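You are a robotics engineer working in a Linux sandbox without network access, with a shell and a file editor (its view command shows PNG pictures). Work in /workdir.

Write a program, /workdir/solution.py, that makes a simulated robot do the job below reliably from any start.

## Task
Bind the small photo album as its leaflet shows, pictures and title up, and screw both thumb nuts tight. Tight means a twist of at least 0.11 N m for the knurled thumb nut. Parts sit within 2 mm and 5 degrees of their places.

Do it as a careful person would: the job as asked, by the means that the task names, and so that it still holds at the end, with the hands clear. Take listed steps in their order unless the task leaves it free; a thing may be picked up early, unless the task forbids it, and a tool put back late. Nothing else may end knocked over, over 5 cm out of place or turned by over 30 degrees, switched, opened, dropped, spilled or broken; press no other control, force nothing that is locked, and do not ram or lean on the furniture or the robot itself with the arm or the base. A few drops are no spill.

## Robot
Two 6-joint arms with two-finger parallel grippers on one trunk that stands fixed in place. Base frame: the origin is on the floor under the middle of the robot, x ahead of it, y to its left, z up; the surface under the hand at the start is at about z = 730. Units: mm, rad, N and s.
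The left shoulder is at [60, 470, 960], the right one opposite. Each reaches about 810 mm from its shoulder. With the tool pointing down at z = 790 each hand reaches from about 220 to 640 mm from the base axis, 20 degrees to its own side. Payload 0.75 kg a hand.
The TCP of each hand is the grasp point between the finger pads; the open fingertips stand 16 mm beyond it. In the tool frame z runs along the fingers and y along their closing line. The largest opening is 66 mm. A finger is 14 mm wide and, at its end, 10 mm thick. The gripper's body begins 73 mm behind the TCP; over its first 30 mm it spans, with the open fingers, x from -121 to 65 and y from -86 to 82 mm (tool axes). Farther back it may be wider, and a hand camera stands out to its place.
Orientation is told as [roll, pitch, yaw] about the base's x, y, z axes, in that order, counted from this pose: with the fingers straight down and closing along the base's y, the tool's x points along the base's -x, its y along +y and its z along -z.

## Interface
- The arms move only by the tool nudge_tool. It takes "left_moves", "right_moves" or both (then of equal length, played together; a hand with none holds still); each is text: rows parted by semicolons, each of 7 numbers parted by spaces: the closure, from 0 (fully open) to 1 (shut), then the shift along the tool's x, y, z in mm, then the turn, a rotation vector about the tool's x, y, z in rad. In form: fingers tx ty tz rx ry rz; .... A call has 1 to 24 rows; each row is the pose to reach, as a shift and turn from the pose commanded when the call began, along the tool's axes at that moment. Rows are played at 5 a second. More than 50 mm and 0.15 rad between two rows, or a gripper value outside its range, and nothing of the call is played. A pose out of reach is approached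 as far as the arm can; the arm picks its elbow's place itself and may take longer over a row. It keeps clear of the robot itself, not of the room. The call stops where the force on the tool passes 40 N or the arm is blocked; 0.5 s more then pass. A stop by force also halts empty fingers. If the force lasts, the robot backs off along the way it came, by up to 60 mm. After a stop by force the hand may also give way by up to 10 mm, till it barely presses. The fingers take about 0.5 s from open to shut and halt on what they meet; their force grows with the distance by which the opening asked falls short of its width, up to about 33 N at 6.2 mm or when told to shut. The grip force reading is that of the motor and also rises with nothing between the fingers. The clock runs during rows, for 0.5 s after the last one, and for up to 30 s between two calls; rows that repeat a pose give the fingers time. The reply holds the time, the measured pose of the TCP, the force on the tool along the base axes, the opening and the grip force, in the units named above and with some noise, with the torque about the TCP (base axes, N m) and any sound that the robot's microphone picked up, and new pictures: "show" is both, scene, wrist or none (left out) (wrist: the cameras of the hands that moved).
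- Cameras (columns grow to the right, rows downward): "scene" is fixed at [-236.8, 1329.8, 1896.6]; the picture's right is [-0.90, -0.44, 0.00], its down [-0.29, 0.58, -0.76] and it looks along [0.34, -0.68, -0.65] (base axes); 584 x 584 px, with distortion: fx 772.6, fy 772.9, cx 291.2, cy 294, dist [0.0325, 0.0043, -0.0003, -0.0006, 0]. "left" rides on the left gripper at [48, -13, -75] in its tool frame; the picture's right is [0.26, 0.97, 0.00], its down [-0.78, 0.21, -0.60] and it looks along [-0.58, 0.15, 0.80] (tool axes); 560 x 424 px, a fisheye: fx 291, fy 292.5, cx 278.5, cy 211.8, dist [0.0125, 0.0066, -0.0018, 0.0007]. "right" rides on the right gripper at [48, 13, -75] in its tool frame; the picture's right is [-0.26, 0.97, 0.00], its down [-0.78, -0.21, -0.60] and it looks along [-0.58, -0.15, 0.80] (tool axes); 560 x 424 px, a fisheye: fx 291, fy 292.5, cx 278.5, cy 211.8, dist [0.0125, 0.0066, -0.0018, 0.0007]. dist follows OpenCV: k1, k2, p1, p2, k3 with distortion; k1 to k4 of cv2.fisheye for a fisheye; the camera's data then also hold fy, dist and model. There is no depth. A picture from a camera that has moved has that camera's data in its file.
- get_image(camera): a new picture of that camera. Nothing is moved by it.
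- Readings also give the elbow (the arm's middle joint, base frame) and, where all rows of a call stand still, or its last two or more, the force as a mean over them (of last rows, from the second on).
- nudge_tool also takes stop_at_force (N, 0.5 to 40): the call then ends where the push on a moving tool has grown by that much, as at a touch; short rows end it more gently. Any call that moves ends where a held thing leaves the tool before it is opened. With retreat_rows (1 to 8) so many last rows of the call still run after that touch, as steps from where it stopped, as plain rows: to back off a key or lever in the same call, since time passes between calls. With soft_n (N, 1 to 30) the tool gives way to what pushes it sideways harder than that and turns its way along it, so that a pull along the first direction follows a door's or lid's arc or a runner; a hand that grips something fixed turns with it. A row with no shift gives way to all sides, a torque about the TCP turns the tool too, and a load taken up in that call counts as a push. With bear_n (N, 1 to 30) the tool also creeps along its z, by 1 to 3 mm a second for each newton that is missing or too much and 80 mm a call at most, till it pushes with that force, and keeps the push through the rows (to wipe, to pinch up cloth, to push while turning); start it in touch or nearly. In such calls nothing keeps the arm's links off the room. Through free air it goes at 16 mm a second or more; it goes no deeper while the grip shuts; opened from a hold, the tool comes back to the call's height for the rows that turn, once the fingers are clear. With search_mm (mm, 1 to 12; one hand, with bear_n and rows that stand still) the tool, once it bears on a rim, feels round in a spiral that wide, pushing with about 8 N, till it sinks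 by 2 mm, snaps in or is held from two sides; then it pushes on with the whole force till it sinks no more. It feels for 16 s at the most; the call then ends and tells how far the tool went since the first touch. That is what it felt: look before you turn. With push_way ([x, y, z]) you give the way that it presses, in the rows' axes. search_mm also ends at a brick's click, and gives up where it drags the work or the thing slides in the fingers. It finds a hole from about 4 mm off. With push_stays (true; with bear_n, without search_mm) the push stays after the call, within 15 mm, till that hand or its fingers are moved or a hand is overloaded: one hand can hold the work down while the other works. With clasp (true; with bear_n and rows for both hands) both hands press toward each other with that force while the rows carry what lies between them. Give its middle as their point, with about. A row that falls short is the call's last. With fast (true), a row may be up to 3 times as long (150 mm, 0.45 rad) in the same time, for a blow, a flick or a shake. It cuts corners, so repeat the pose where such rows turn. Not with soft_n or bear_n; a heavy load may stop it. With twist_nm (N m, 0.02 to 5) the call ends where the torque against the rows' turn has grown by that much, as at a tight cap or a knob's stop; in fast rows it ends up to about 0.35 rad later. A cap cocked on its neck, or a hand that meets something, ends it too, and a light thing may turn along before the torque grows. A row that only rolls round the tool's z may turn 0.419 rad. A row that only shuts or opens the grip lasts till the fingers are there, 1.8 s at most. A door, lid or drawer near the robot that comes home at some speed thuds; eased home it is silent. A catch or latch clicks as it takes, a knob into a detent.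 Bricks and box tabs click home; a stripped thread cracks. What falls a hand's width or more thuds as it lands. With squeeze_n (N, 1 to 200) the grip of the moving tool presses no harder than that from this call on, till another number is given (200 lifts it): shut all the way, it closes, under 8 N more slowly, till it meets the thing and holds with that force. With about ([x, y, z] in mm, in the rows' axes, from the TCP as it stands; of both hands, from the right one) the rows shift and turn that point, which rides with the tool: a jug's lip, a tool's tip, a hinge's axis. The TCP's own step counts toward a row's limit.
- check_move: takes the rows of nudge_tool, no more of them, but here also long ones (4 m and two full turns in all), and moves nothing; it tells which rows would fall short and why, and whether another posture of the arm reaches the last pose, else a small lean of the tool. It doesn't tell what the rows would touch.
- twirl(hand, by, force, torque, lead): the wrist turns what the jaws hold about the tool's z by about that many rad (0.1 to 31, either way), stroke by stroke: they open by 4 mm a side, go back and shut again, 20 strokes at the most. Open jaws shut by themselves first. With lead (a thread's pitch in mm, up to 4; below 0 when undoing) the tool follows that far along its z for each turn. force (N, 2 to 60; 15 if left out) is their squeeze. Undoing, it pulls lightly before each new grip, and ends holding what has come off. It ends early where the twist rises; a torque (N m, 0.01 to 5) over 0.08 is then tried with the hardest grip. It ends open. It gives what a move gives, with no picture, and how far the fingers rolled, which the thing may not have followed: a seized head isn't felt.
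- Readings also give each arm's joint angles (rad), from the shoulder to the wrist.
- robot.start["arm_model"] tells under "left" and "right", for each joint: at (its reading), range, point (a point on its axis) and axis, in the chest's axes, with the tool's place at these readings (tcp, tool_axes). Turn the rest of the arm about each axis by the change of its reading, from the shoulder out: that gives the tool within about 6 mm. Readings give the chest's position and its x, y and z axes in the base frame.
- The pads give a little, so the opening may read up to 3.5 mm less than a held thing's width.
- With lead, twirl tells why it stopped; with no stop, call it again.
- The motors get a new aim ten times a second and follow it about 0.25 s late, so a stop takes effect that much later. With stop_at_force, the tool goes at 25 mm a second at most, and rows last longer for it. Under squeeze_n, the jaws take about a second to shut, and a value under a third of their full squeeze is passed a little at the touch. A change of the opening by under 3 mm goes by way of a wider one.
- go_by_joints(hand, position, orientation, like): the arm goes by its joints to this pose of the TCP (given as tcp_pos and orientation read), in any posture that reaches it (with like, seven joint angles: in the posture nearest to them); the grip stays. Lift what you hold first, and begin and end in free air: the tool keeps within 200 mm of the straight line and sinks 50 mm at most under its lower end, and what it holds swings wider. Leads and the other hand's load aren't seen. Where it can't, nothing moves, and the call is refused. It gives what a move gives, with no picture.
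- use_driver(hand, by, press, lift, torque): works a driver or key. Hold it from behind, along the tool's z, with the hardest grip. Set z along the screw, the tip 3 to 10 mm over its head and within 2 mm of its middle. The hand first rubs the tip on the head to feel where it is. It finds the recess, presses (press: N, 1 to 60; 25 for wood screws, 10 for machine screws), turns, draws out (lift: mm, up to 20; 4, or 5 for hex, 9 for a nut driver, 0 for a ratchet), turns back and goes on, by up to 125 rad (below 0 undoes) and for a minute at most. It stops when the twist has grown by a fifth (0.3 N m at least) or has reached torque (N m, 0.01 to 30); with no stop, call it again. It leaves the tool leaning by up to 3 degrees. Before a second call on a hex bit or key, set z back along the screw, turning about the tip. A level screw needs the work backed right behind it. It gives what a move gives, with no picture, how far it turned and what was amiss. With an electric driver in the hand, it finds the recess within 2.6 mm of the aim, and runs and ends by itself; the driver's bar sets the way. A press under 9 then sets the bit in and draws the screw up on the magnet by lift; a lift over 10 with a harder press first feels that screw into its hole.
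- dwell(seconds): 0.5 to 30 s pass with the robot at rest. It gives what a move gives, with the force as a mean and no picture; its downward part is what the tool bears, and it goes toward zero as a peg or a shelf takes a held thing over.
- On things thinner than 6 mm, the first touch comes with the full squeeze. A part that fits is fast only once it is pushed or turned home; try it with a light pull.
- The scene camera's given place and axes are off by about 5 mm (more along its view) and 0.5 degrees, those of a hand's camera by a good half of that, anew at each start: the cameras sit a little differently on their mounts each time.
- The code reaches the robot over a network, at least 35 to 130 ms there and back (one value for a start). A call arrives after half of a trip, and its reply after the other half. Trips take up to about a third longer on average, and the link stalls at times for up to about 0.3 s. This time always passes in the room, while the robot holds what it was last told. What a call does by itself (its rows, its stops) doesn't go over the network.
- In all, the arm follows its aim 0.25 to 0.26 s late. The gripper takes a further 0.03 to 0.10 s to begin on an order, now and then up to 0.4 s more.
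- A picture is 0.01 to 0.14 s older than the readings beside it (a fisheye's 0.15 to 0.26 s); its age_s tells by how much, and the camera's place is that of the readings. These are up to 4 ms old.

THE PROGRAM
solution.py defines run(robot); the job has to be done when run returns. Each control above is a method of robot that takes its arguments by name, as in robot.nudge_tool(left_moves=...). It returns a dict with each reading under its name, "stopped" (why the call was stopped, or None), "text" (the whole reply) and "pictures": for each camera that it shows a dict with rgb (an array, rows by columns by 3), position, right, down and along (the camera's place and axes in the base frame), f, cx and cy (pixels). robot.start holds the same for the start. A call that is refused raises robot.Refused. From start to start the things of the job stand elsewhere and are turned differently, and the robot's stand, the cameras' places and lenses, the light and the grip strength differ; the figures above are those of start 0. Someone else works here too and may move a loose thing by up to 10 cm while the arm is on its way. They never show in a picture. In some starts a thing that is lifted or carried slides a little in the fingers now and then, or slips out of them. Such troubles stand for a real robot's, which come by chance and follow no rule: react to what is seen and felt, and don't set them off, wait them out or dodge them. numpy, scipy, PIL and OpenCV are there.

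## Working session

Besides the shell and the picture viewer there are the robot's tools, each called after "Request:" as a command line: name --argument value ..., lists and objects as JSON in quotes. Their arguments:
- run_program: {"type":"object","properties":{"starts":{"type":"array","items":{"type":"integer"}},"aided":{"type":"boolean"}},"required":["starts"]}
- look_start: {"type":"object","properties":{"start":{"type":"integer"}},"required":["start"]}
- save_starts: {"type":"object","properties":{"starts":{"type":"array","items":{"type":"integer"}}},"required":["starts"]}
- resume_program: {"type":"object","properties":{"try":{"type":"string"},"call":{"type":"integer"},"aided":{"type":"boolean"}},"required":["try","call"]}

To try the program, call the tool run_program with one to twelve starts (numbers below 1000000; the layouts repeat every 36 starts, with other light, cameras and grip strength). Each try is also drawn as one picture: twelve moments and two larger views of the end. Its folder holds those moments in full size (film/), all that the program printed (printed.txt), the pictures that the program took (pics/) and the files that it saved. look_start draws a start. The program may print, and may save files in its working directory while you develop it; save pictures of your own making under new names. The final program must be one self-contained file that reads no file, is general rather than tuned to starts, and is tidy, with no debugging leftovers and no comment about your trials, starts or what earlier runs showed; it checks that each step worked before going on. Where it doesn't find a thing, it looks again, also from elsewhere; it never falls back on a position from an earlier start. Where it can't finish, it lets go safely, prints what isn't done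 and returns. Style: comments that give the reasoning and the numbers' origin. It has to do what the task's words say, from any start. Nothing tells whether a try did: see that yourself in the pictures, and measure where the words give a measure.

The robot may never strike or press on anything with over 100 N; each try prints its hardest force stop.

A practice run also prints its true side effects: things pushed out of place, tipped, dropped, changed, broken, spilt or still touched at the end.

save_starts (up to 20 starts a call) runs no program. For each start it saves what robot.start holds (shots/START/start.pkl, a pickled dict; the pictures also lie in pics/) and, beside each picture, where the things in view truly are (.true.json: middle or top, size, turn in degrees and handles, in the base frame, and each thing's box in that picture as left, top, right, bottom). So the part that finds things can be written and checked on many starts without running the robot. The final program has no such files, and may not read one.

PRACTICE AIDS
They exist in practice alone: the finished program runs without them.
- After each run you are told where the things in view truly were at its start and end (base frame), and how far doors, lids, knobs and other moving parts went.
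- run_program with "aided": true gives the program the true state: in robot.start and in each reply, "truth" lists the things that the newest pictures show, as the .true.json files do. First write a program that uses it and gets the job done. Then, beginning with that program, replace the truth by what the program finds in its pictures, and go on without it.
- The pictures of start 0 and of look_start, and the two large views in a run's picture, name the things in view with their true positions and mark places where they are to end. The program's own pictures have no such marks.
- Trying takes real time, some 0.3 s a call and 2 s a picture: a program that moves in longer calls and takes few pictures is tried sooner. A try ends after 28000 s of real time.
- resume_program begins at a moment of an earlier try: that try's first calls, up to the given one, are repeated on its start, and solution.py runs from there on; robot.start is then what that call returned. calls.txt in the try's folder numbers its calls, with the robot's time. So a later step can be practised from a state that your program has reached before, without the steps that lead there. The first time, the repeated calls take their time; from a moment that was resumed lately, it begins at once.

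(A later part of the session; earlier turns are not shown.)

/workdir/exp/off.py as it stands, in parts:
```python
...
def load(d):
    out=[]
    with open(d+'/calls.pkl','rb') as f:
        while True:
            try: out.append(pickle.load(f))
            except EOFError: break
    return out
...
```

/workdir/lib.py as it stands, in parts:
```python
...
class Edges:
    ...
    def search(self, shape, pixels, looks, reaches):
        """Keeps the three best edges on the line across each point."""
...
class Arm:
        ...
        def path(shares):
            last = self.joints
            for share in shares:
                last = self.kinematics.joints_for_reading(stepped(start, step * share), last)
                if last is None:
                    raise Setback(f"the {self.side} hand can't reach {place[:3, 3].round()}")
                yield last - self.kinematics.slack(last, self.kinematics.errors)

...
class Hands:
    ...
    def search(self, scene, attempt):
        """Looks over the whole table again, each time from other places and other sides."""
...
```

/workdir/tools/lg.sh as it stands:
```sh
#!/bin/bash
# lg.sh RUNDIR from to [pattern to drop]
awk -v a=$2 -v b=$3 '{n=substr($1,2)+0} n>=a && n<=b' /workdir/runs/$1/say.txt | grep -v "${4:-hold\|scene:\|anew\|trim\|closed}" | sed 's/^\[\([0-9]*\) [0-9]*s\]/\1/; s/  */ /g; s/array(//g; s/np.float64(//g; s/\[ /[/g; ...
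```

View /tmp/a.png

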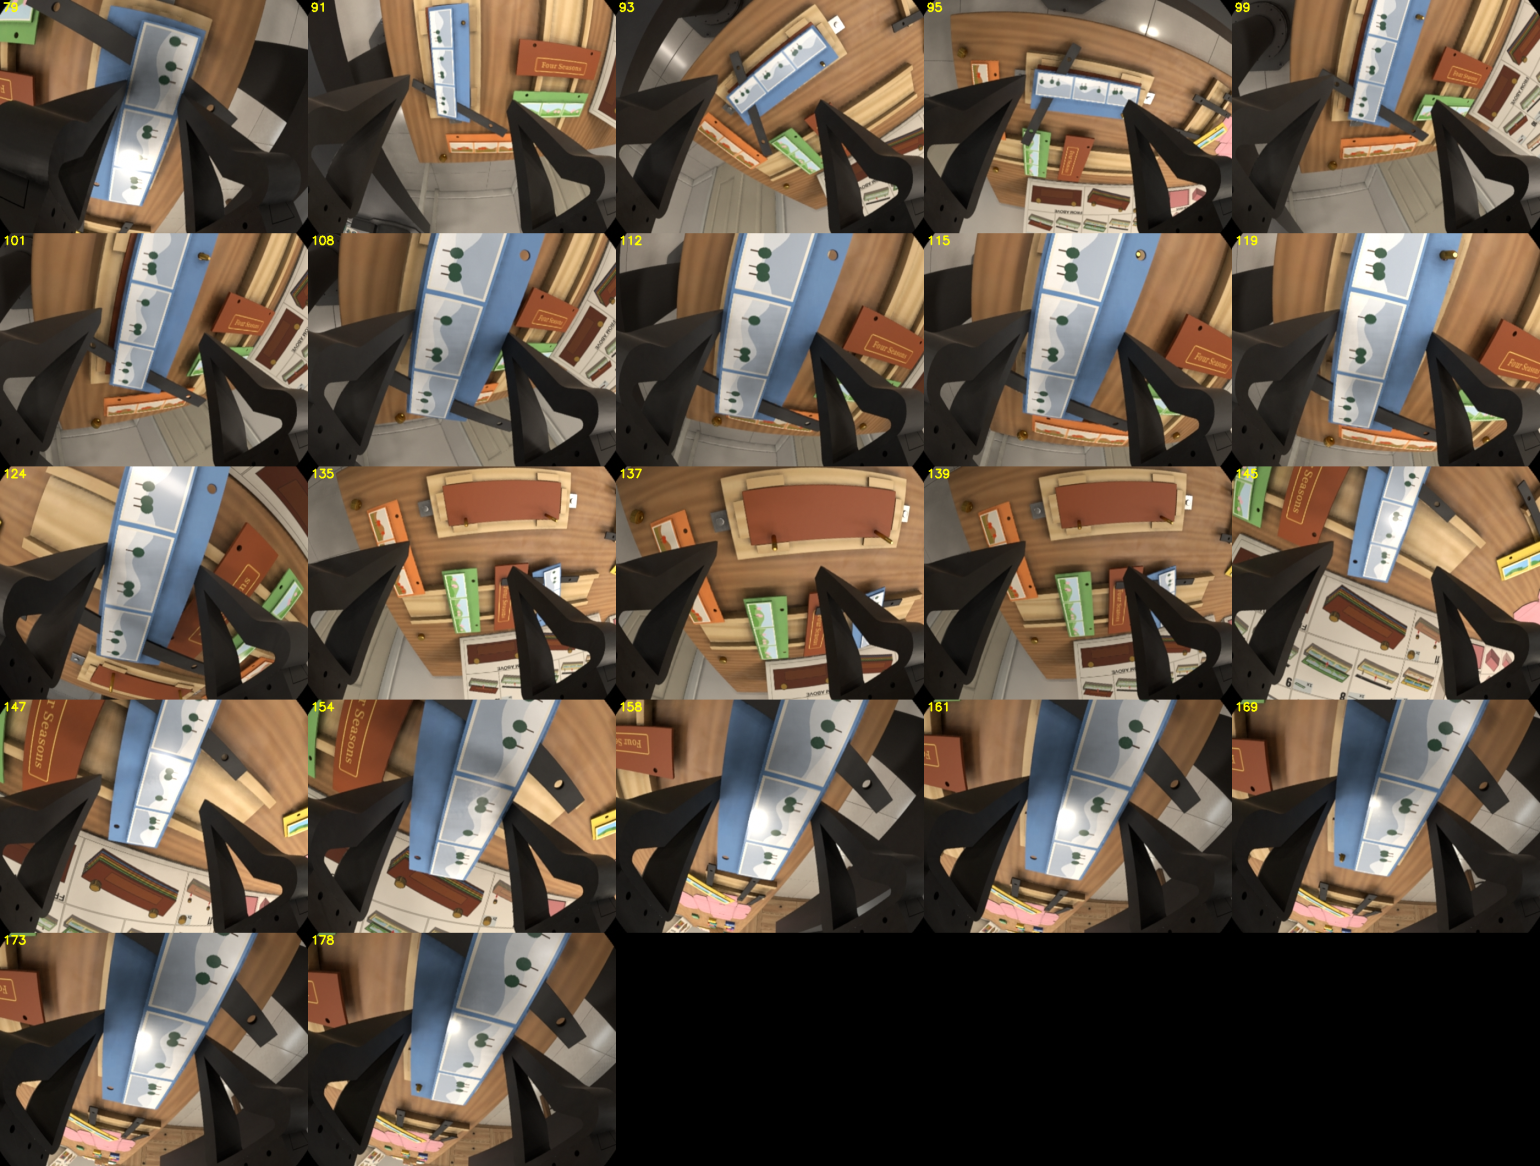

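```bash
cd /workdir; W=170 tools/lg.sh 023_start28 900 1260 'trim\|scene\|anew\|hold' | head -60; python - <<'EOF'
import sys,glob,re; sys.path.insert(0,'/workdir/exp')
from off import load
for d in sorted(glob.glob('/workdir/runs/02[23]_*')):
    C=load(d); print(d[-11:],[(c[0],re.search(r"\(row \d+: ([^;]{0,30})",l)[1][-22:],re.search(r"short by ([\d.]+)",l)[1]) for c in C for l in c[3]['text'].split('\n') if 'out of reach' in l][:6])
EOF
```

```text
901 in [-0.3 -0.3 -8.5 -1.1 -8.2 0.1] [-17.48 -0.32] lift 1.0
903 lay down [487.3 209.3 746.6 0. -0. 27.]
913 PLAN Grasp yellow page left cost 0.3 at [487.3 209.3 746.6 0. -0. 27.] n303 off 15 tilt -0 ask 0 lift 0.0 direct
929 down [-1.3 0.7 0.8 -0.4 -0.5 -0.1]
930 closed 57.2 [-0.9 0.7 1.3 -0.5 -0.5 -0.]
947 over [0.2 -0.2 3.3 -4.5 -4.2 -0.2]
949 in [-0.3 -1. -8.5 -4.5 -3.4 -0.1] [-13.78 -6.57] lift 4.4
957 PLACED yellow page ([0. , -0.9, 0.4, -0.9, 0.2, -0.2]), 227, 0.67))
957 DONE yellow page
957 PLAN Grasp spacer left cost 0.5 at [504.1 153.5 750.7 -2.2 0.3 171.6] n118 off 25 tilt 0 ask -2 lift 0.0 direct
963 unseen
966 PLAN Grasp spacer left cost 4.0 at [543.3 355.4 734.4 7.7 2.1 75.6] n122 off 15 tilt 2 ask 8 lift 0.0 
977 down [-1.1 -3. -1.9 0.8 0.1 0.1]
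978 closed 14.2 [-1.3 -2. -1.8 0.6 0. 0.1]
980 lay down [499.8 160.6 746. 0. -0. 162.]
990 PLAN Grasp spacer left cost 0.1 at [499.8 160.6 746. 0. -0. 162.] n159 off 15 tilt -5 ask 0 lift 0.0 direct
1003 down [3.3 1.1 -1.7 -0.1 0.7 0.5]
1004 closed 14.1 [2.9 1.2 -1.1 -0. 0.6 0.4]
1020 over [-0. 0.4 3.8 -0.1 -0.3 0.1]
1022 in [-0.8 0.1 -9.2 -0.1 -0.4 -0.2] [-9.64 -8.78] lift 5.4
1030 PLACED spacer ([0.9, -0.8, 0.3, 1.7, 0.2, -0.1]), 161, 0.79))
1030 DONE spacer
1030 PLAN Grasp green page left cost 1.9 at [488.6 11.6 747.7 -0.4 -0.5 -3.5] n427 off 65 tilt 1 ask -0 lift 0.0 direct
1040 down [-0.2 -0.1 -0.5 0.1 -0.6 0.4]
1041 closed 57.1 [0.3 0. 0.5 0.1 -0.5 0.4]
1053 over [-0.4 0.1 2.6 0.4 0.1 0.2]
1055 in [0.1 0.3 -7. 0.7 -2.5 0.] [-9.38 -4.08] lift 3.0
1061 over [0.3 -0.3 2.9 -0.2 -0.6 -0.]
1063 in [-0.1 -0.8 -10.6 -0.4 -0.4 0.3] [-11.11 -10.33] lift 2.6
1071 PLACED green page ([0.3, 0.4, 0.8, -0.3, -0.4, 0.1]), 304, 0.82))
1071 DONE green page
1071 search for spacer
1114 PLAN Grasp spacer left cost 2.0 at [217.8 81.7 759.8 -3.2 -1.4 53.4] n169 off 25 tilt 19 ask -3 lift 0.0 direct
1127 down [0.1 0.1 -0.2 -0.3 0.5 0.7]
1128 closed 13.9 [0.3 0.1 0.1 -0.4 0.4 0.8]
1130 SETBACK the spacer isn't to be seen in the fingers
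1133 lay down [513.3 190.2 746. 0. -0. -153.]
1143 PLAN Grasp spacer left cost 0.0 at [513.3 190.2 746. 0. -0. -153.] n108 off 15 tilt -0 ask 0 lift 0.0 direct
1154 down [-0.2 -0.1 -1.4 0.1 -0.2 -0.1]
1155 closed 13.8 [0.1 -0.3 -1. 0.1 -0. -0.1]
1170 over [2.6 -2.2 7.4 -0.1 -0.2 0.6]
1172 in [0.7 1.3 12.7 -0.1 -9.9 0.2] [2.36 23.02] lift 6.8
1173 ! nudge_tool None ['heard: thud']
1174 lay down [503.5 230.8 754.9 0. -0. 27.]
1185 PLAN Grasp spacer left cost 0.0 at [503.5 230.8 754.9 0. -0. 27.] n99 off 25 tilt -0 ask 0 lift 0.0 direct
1198 down [-0.1 0.9 0.1 -0.5 0.2 -0.2]
1199 closed 14.1 [-0.2 0.9 0.2 -0.5 0.2 -0.2]
1206 lay down [489.8 199.4 746.4 0. -0. -153.]
1217 PLAN Grasp spacer left cost 0.0 at [489.8 199.4 746.4 0. -0. -153.] n136 off 15 tilt -0 ask 0 lift 0.0 direct
1231 down [0.4 0.9 0.5 -0.4 0. 0.1]
1232 closed 14.1 [0.8 0.8 0.7 -0.3 0.1 0.2]
1241 lay down [501.4 190.8 747.1 0. -0. 27.]
1250 PLAN Grasp spacer left cost 0.1 at [501.4 190.8 747.1 0. -0. 27.] n128 off 15 tilt -5 ask 0 lift 0.0 direct
022_start10 []
022_start11 []
/022_start3 []
/022_start6 []
023_start10 []
023_start16 []
/023_start2 []
023_start23 []
023_start24 []
023_start28 []
023_start35 []
/023_start7 [(99, "would meet the robot's", '5.0'), (101, "would meet the robot's", '24.0'), (109, "would meet the robot's", '5.0'), (487, "would meet the robot's", '3.0'), (489, "would meet the robot's", '11.0'), (494, "would meet the robot's", '5.0')]
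```

```bash
cd /workdir && wc -l src/* && cat src/k_job.py
```

```text
    85 src/a_geometry.py
   123 src/b_kinematics.py
   189 src/c_camera.py
   143 src/d_shapes.py
   236 src/e_fitting.py
    67 src/f_calibration.py
   225 src/g_arm.py
   316 src/h_scene.py
   303 src/i_planning.py
   103 src/j_survey.py
   389 src/k_job.py
    99 src/y_dbg.py
  2278 total
# ------------------------------------------------------------------------------------- the job

# Where to aim, relative to the posts, when a part has met their tips instead of going on.
RETRIES = [(0, 0), (0, 0), (0, 1.6), (0, -1.6), (1.6, 0), (-1.6, 0)]
EMPTY = 0.6         # an opening; the thinnest part, a page's board, holds the fingers wider apart
STROKE = 2.85       # the last joint tightens from this reading to its negative; its range is 3.14
TWIST = 0.15        # N m: the 0.11 that is asked for, and a third more


class Job(Hands):
    """Does one step after another, each chosen by what the pictures show at that time."""

    def __init__(self, robot):
        super().__init__(robot)
        self.scene, self.failures, self.searches = None, [], 0
        self.part, self.hold = None, None       # what is in the hand, and how
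        self.low_edge = 1       # which of its long edges, by its own y, was nearer the fingertips

    @property
    def done(self):
        return self.scene is not None and sum(self.scene.nutted.values()) == 2

    def step(self):
        if self.scene is None:
            self.scene = self.survey()
            tell(self.scene, self.arms)  # dbg
        for x, tight in self.scene.nutted.items():
            if not tight:
                return self.screw(x)
        for part in self.scene.parts:
            if self.scene.is_threaded(part.shape, part.pose):
                return self.accept(part)
        plan = choose(self.scene, self.arms, self.failures)
        if plan is None:
            self.searches += 1
            say('search for', self.scene.next_shape.name)  # dbg
            self.search(self.scene, self.searches)
            tell(self.scene)  # dbg
            return
        plan = self.approach(plan)
        if isinstance(plan, Pull):
            self.pull(plan)
        elif plan:
            self.take(plan)
            if not (plan.wanted and self.seat()):
                self.lay_down()

    def approach(self, plan):
        """Looks at a part from close by. Returns the plan as it then stands, if it still holds."""
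        self.use(plan.arm)
        say('PLAN', describe(plan))  # dbg
        self.arm.grip(FULL_OPENING)
        height = max(40, Relief(self.scene, None).lift(plan.tool[None], FRONT_COVER)[0] + 15)
        self.arm.travel(backed(plan.tool, height + 55))
        views = [self.arm.look()]
        self.arm.glide(backed(plan.tool, height))
        views.append(self.arm.look())
        self.scene.update(views)
        if not plan.part.seen:      # it may have been moved between the two pictures
            say('  unseen')  # dbg
            self.arm.glide(backed(plan.tool, height + 55))
            self.scene.update([views[1], self.arm.look()])
            self.arm.glide(backed(plan.tool, height))
        anew = choose(self.scene, self.arms, self.failures, plan)
        say('  anew', describe(anew))  # dbg
        if anew is None or anew.arm is not plan.arm or anew.part is not plan.part:
            return None
        step = step_between(plan.tool, anew.tool)
        if np.linalg.norm(step[:3]) > 35 or np.linalg.norm(step[3:]) > 0.4:
            return None
        return anew

    def take(self, plan):
        arm, part, shape = self.arm, plan.part, plan.part.shape
        arm.grip(opening_for(shape))
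        arm.glide(backed(plan.tool, 28), 10)
        arm.glide(backed(plan.tool, 14), 6)
        arm.trim(backed(plan.tool, 14), [(0, 0, FINGERTIP)], 0.9)
        self.failures.append(plan.tool)
        # Fingers that can't reach the full depth are pressed lightly on what is beneath them.
        arm.sink(arm.tool[2, 3] - plan.tool[2, 3] + min(plan.lift, 3.0), 4)
        say('  down', sb(plan.tool, arm.tool))  # dbg
        arm.grip(0)
        say('  closed', arm.opening, sb(plan.tool, arm.tool))  # dbg
        if not EMPTY < arm.opening < shape.width + 3:
            raise Setback(f"the fingers missed the {shape.name}")
        self.part, self.hold = part, centred(shape, inverse(arm.tool) @ part.pose, arm.opening)
        self.low_edge = np.sign(part.pose[:3, 1] @ arm.tool[:3, 2])
        arm.glide(backed(arm.tool, 45), 8)
        self.measure_hold()
        self.failures.pop()
        self.scene.ground.free[self.scene.ground.cells(carry(part.pose, shape.top(2, 6)))] = 1

    def may_hold(self, shape):
        """Whether the opening suits a part; a page may be held by its photos, 36 mm wide."""
        least = 30 if shape.is_page else shape.width - 5
        return least < self.arm.opening < shape.width + 3

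    def measure_hold(self):
        """Measures how the part sits in the fingers; it may have slid or pitched in them."""
        arm, shape = self.arm, self.part.shape
        view = arm.look()
        if not self.may_hold(shape):
            raise Setback(f"the {shape.name} has slipped")
        roll = 0.005 if shape is SPACER_STRIP else 0.06     # a spacer is too narrow to show it
        doubts = [spread(3, 1, 2, roll, 0.06, 0.015), spread(10, 2, 6, 2.5 * roll, 0.25, 0.03)]
        if shape is NUT:
            doubts = [spread(2, 0.5, 1, 0.01, 0.01, 0.01), spread(4, 0.5, 3, 0.01, 0.01, 0.01)]
        for doubt in doubts:
            fit = Fit(shape, [view], arm.tool @ self.hold, doubt)
            say('  hold', sb(self.hold, inverse(arm.tool) @ fit.pose), 'n%d %.2f' % (fit.support, fit.share), arm.opening)  # dbg
            if believable(fit) and fit.share > 0.5:
                break
        if believable(fit):
            self.hold = inverse(arm.tool) @ fit.pose
        elif shape is not NUT:      # the fingers hide most of a nut
            raise Setback(f"the {shape.name} isn't to be seen in the fingers")

    def let_go(self, place):
        """Opens the fingers and draws back; the part is taken to lie at this pose."""
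        arm, part = self.arm, self.part
        arm.relax()
        arm.grip(opening_for(part.shape))
        self.part = None
        part.put_at(place)
        arm.glide(backed(arm.tool, 50), 8)
        arm.grip(FULL_OPENING)
        return part

    def seat(self):
        """Puts the held part in its place. Returns False if it can't be done with this hold."""
        plan = plan_seating(self.scene, self.arm, self.part, self.hold)
        if plan is None:
            return False
        return (self.set_on_post if self.part.shape is NUT else self.thread)(plan[0])

    def holding(self, place, height, aside=(0, 0)):
        """The tool's pose that has the held part at a height over a place."""
        return pose((*aside, height)) @ place @ inverse(self.hold)

    def heights(self):
        """How far each hole of the held part is above its seat."""
        return self.scene.offsets(self.part.shape, self.arm.tool @ self.hold)[1]

    def thread(self, seat):
        """Lowers a leaf over both posts. It is on once it has sunk well below their tips."""
        arm, shape, tips = self.arm, self.part.shape, POST_TOP - self.scene.stack_height
        arm.travel(self.holding(seat, tips + 35))
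        self.measure_hold()
        for aside in RETRIES:
            plan = plan_seating(self.scene, arm, self.part, self.hold, [seat])
            if plan is None:
                break
            arm.glide(self.holding(seat, tips + 15, aside), 7)
            arm.glide(self.holding(seat, tips + 5, aside), 4)
            self.measure_hold()
            arm.trim(self.holding(seat, tips + 5, aside), carry(self.hold, shape.holes), 0.6)
            say('  over', sb(raised(seat, tips), arm.tool @ self.hold))  # dbg
            depth = np.clip(tips - plan[1], 7, 10)
            arm.sink(self.heights().mean() - tips + depth, 3)
            self.measure_hold()
            say('  in', sb(raised(seat, tips), arm.tool @ self.hold), self.heights() - tips, 'lift %.1f' % plan[1])  # dbg
            if self.heights().max() < tips - depth / 2:
                if self.heights().mean() > plan[1] + 2:
                    arm.glide(self.holding(seat, plan[1]), 4, free=False)
                self.inspect(self.let_go(seat))
                return True
            arm.glide(raised(arm.tool, 25), 6, free=False)
        arm.rise()
        return False

    def set_on_post(self, seat):
        """Lowers a nut onto its post, where it holds so that lifting it would lift the album.

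        It sinks by only 3.5 mm, and a picture doesn't tell its height that well. So it is first
        touched down on the front cover, 35 mm from the post.
        """
        arm, scene = self.arm, self.scene
        beside = seat.copy()
        beside[:3, 3] = carry(scene.jig, (0.45 * scene.free_post, 10, scene.stack_height))
        arm.travel(self.holding(beside, 30))
        for aside in RETRIES:
            self.measure_hold()
            arm.glide(self.holding(beside, 20), 8)
            arm.glide(self.holding(beside, 3), 4)
            if all(arm.press(5) > 1.0 for _ in range(5)):
                raise Setback("the nut doesn't meet the front cover")
            # The picture is sure only across its line of sight.
            nut = arm.tool @ self.hold
            sight = nut[:3, 3] - arm.kinematics.camera_pose(arm.joints)[:3, 3]
            say('  gauge %.1f' % (nut[2, 3] - beside[2, 3]))  # dbg
            self.hold = inverse(arm.tool) @ pose(sight * (beside - nut)[2, 3] / sight[2]) @ nut
            arm.glide(self.holding(beside, 28), 8)
            arm.glide(self.holding(seat, NUT_SINKS + 18, aside), 8)
            arm.glide(self.holding(seat, NUT_SINKS + 5, aside), 4)
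            if arm.trim(self.holding(seat, NUT_SINKS + 5, aside), [self.hold[:3, 3]], 0.5) > 2:
                arm.glide(raised(arm.tool, 15), 6)
                continue
            say('  over', sb(seat, arm.tool @ self.hold))  # dbg
            arm.sink(self.heights()[0], 3)
            any(arm.press(5) < 1.0 for _ in range(3))
            say('  in', sb(seat, arm.tool @ self.hold))  # dbg
            miss, height = scene.offsets(NUT, arm.tool @ self.hold)
            if miss[0] < 4 and height[0] < 0.6 * NUT_SINKS:
                self.let_go(seat)
                return True
            arm.glide(raised(arm.tool, 20), 6, free=False)
        arm.rise()
        return False

    def inspect(self, part):
        """Measures where a part that was just let go has come to lie."""
        views = [self.arm.look()]
        self.arm.glide(backed(self.arm.tool, 40))
        views.append(self.arm.look())
        fit = confirmed(part.shape, views, part.pose, spread(2, 2, 3, 0.04, 0.04, 0.02), part.shape is NUT)
        say('  PLACED', part.shape.name, fit and (sb(part.pose, fit.pose), round(fit.support), round(fit.share, 2)))  # dbg
        if fit:
            part.take_over(fit)
        else:
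            self.scene.parts.remove(part)
            self.look_at(self.scene, part.middle)

    def accept(self, part):
        """Takes a part that is on the posts into the album."""
        scene = self.scene
        if part.shape is NUT:
            scene.nutted[scene.free_post] = False
        else:
            if scene.offsets(part.shape, part.pose)[1].max() > 2.5:
                self.press_down(part)
            scene.stacked.append(part.shape)
        scene.parts.remove(part)
        self.failures.clear()
        self.searches = 0
        say('DONE', part.shape.name)  # dbg

    def upright_over(self, spot):
        """Takes the arm that best reaches a spot, and returns its tool's pose, fingertips there."""
        places = [tool_pose(*spot + (0, 0, FINGERTIP), yaw) for yaw in np.arange(8) * np.pi / 4]
        options = [(reach_costs(arm, place[None])[0] + 0.1 * (arm is not self.arm), arm, place)
                   for arm in self.arms for place in places if arm.reaches(place, raised(place, 60))]
        if not options:
            raise Setback("no hand reaches the posts")
        _, arm, place = min(options, key=lambda option: option[0])
        self.use(arm)
        return place

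    def press_down(self, part):
        """Pushes a leaf that hangs on the posts down, beside the hole that is higher."""
        say('  press down', self.scene.offsets(part.shape, part.pose))  # dbg
        higher = max(part.shape.holes, key=lambda hole: carry(part.pose, hole)[2])
        spot = carry(part.pose, higher * (0.6, 1, 1))
        place = self.upright_over(np.r_[spot[:2], JIG_TOP + self.scene.stack_height])
        self.arm.grip(0)
        self.arm.travel(raised(place, 45))
        self.arm.glide(raised(place, -2), 4, free=False)
        self.arm.glide(raised(place, 45), 10)

    def lay_down(self):
        """Lays the held part where it is out of the way and easy to take again."""
        arm, part = self.arm, self.part
        grasp = inverse(self.hold)
        if part.shape is NUT:       # as nearly upright as the hand can set it down
            grasp = (tool_pose(0, 0, NUT_HEAD + 1.5, 0, np.clip(tilt_of(grasp), TILTS[0], TILTS[-1]))
                     @ pose(-carry(self.hold, (0, 0, NUT_HEAD))))
        elif arm.opening < part.shape.height + 1:   # on its edge; leaning, it falls back as it lay
            grasp = (pose((0, self.low_edge * part.shape.width / 2, 2), (self.low_edge * 0.35, 0, 0))
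                     @ inverse(centred(SPACER_STRIP, self.hold, 0)))
        place = plan_parking(self.scene, self.arms, arm, part, grasp)
        say('  lay down', place is not None and show(place))  # dbg
        if place is None:
            place, grasp = part.pose, inverse(self.hold)
        arm.travel(backed(place @ grasp, 45))
        if part.shape is not NUT:
            with contextlib.suppress(Setback):      # if it can't be seen, it is laid down blindly
                self.measure_hold()
                grasp = inverse(self.hold)
        arm.glide(backed(place @ grasp, 14), 10)
        arm.glide(place @ grasp, 5, free=False)
        self.let_go(place).laid = True

    def pull(self, plan):
        arm = self.arm
        self.failures.append(plan.tool)
        arm.grip(0)
        # The fingers go in and out along their own length, under the edge of the robot's stand.
        arm.glide(plan.tool @ pose((0, 0, -40)), 10)
        arm.glide(plan.tool @ pose((0, 0, -12)), 8)
        arm.glide(raised(plan.tool, -1.5), 4, free=False)
        say('  hook', sb(plan.tool, arm.tool))  # dbg
        arm.glide(pose(plan.way) @ raised(plan.tool, -1.5), 6, free=False)
        arm.glide(pose(-0.15 * plan.way) @ raised(arm.tool, 8), 6, free=False)
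        arm.glide(raised(arm.tool, 50))
        self.scene.parts.remove(plan.part)
        self.look_at(self.scene, plan.part.middle + plan.way / 2)

    def screw(self, x):
        """Runs a nut down its post, in strokes of the last joint alone, until it resists twice.

        The arm stops a quarter of a second late, and meanwhile the fingers roll off a nut that is
        fast. So the strokes are slow, and slower still once the nut has resisted.
        """
        place = self.upright_over(self.scene.post(x)[:3, 3] - (0, 0, 1))
        arm, resisted = self.arm, False
        place = place @ pose(rotation=(0, 0, arm.joints_for(place)[5] * arm.kinematics.unscrews
                                       - STROKE))
        arm.grip(opening_for(NUT))
        arm.travel(raised(place, 30))
        for stroke in range(16):
            if np.linalg.norm((arm.tool - place)[:3, 3]) > 3:
                arm.glide(raised(place, 14), 6)
                arm.glide(raised(place, 1), 4)
            arm.trim(place, [(0, 0, FINGERTIP)], 0.6 if stroke == 0 or resisted else 1.2)
            arm.relax()
            arm.grip(0)
            if not self.may_hold(NUT):
                del self.scene.nutted[x]
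                raise Setback("there is no nut on the post")
            before = arm.tool  # dbg
            if stroke % 8 == 0:     # a light push makes the thread catch
                arm.press(3)
            try:
                r = arm.roll(*((STROKE - 1.5, 0.07) if resisted else (-STROKE, 0.22)), twist_nm=TWIST)
                resisted = False
                say('    ', stroke, 'free', (before - place)[:3, 3], (arm.tool - place)[:3, 3], r[arm.side + '_ft_torque'][2], r[arm.side + '_gripper_force'])  # dbg
            except Stopped as stop:
                turned = STROKE - arm.joints[5] * arm.kinematics.unscrews
                self.scene.nutted[x] = resisted and "torque" in str(stop) and turned < 0.45
                resisted = True
                say('    ', stroke, 'STOP', (before - place)[:3, 3], (arm.tool - place)[:3, 3], 'at %.2f' % (arm.joints[5] * arm.kinematics.unscrews))  # dbg
                arm.take_aim()
            arm.relax()
            arm.grip(opening_for(NUT))
            if self.scene.nutted[x]:
                return arm.glide(raised(arm.tool, 50), 8)
            if np.linalg.norm((arm.tool - place)[:2, 3]) > 3:
                arm.glide(raised(arm.tool, 20), 6)
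            arm.roll(STROKE)
        raise Setback("the nut doesn't come tight")

    def recover(self):
        """After a setback: gets clear, lays down what is still held and looks at what has become."""
        arm, scene = self.arm, self.scene
        arm.take_aim()
        arm.grip(0 if self.part else min(FULL_OPENING, max(arm.opening + 8, opening_for(NUT))))
        spot = carry(arm.tool, (0, 0, FINGERTIP))
        if self.part and arm.opening < EMPTY:
            scene.parts.remove(self.part)
            self.part = None
        elif self.part and scene.is_threaded(self.part.shape, arm.tool @ self.hold):
            self.let_go(arm.tool @ self.hold)
        arm.rise()
        if self.part:
            self.lay_down()
        elif scene:
            self.look_at(scene, spot)
            tell(scene)  # dbg


def centred(shape, hold, opening):
    """A hold as the jaws make it: they turn a part square and push it to their middle."""
    if shape is NUT:
        return pose((0, -carry(hold, (0, 0, NUT_HEAD))[1], 0)) @ hold
    side = np.sign(hold[1, 1])
    along = unit(hold[:3, 0] * (1, 0, 1))
    across = (0, side, 0) if shape is SPACER_STRIP else unit(hold[:3, 1] - hold[:3, 1] @ along * along)
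    # A page that is held by its photos sits off the middle; the pads give by about 1.3 mm.
    aside = side * max(0.0, shape.width - opening - 1.3) / 2 * shape.is_page
    return pose((hold[0, 3], aside, hold[2, 3]),
                np.column_stack([along, across, np.cross(along, across)]))


def run(robot):
    robot = Tap(robot)  # dbg
    job, setbacks, shaken = Job(robot), 0, False
    for _ in range(70):
        try:
            if shaken:
                job.recover()
            shaken = False
            job.step()
        except (Setback, robot.Refused) as setback:
            say('SETBACK', setback)  # dbg
            setbacks, shaken = setbacks + 1, True
        if job.done or setbacks > 8 or job.searches > 2:
            break
    job.arm.park()
    print(len(job.scene.stacked), job.scene.nutted, 'setbacks', setbacks, 'calls', robot.n, 'cpu %.0f' % time.process_time())  # dbg
```

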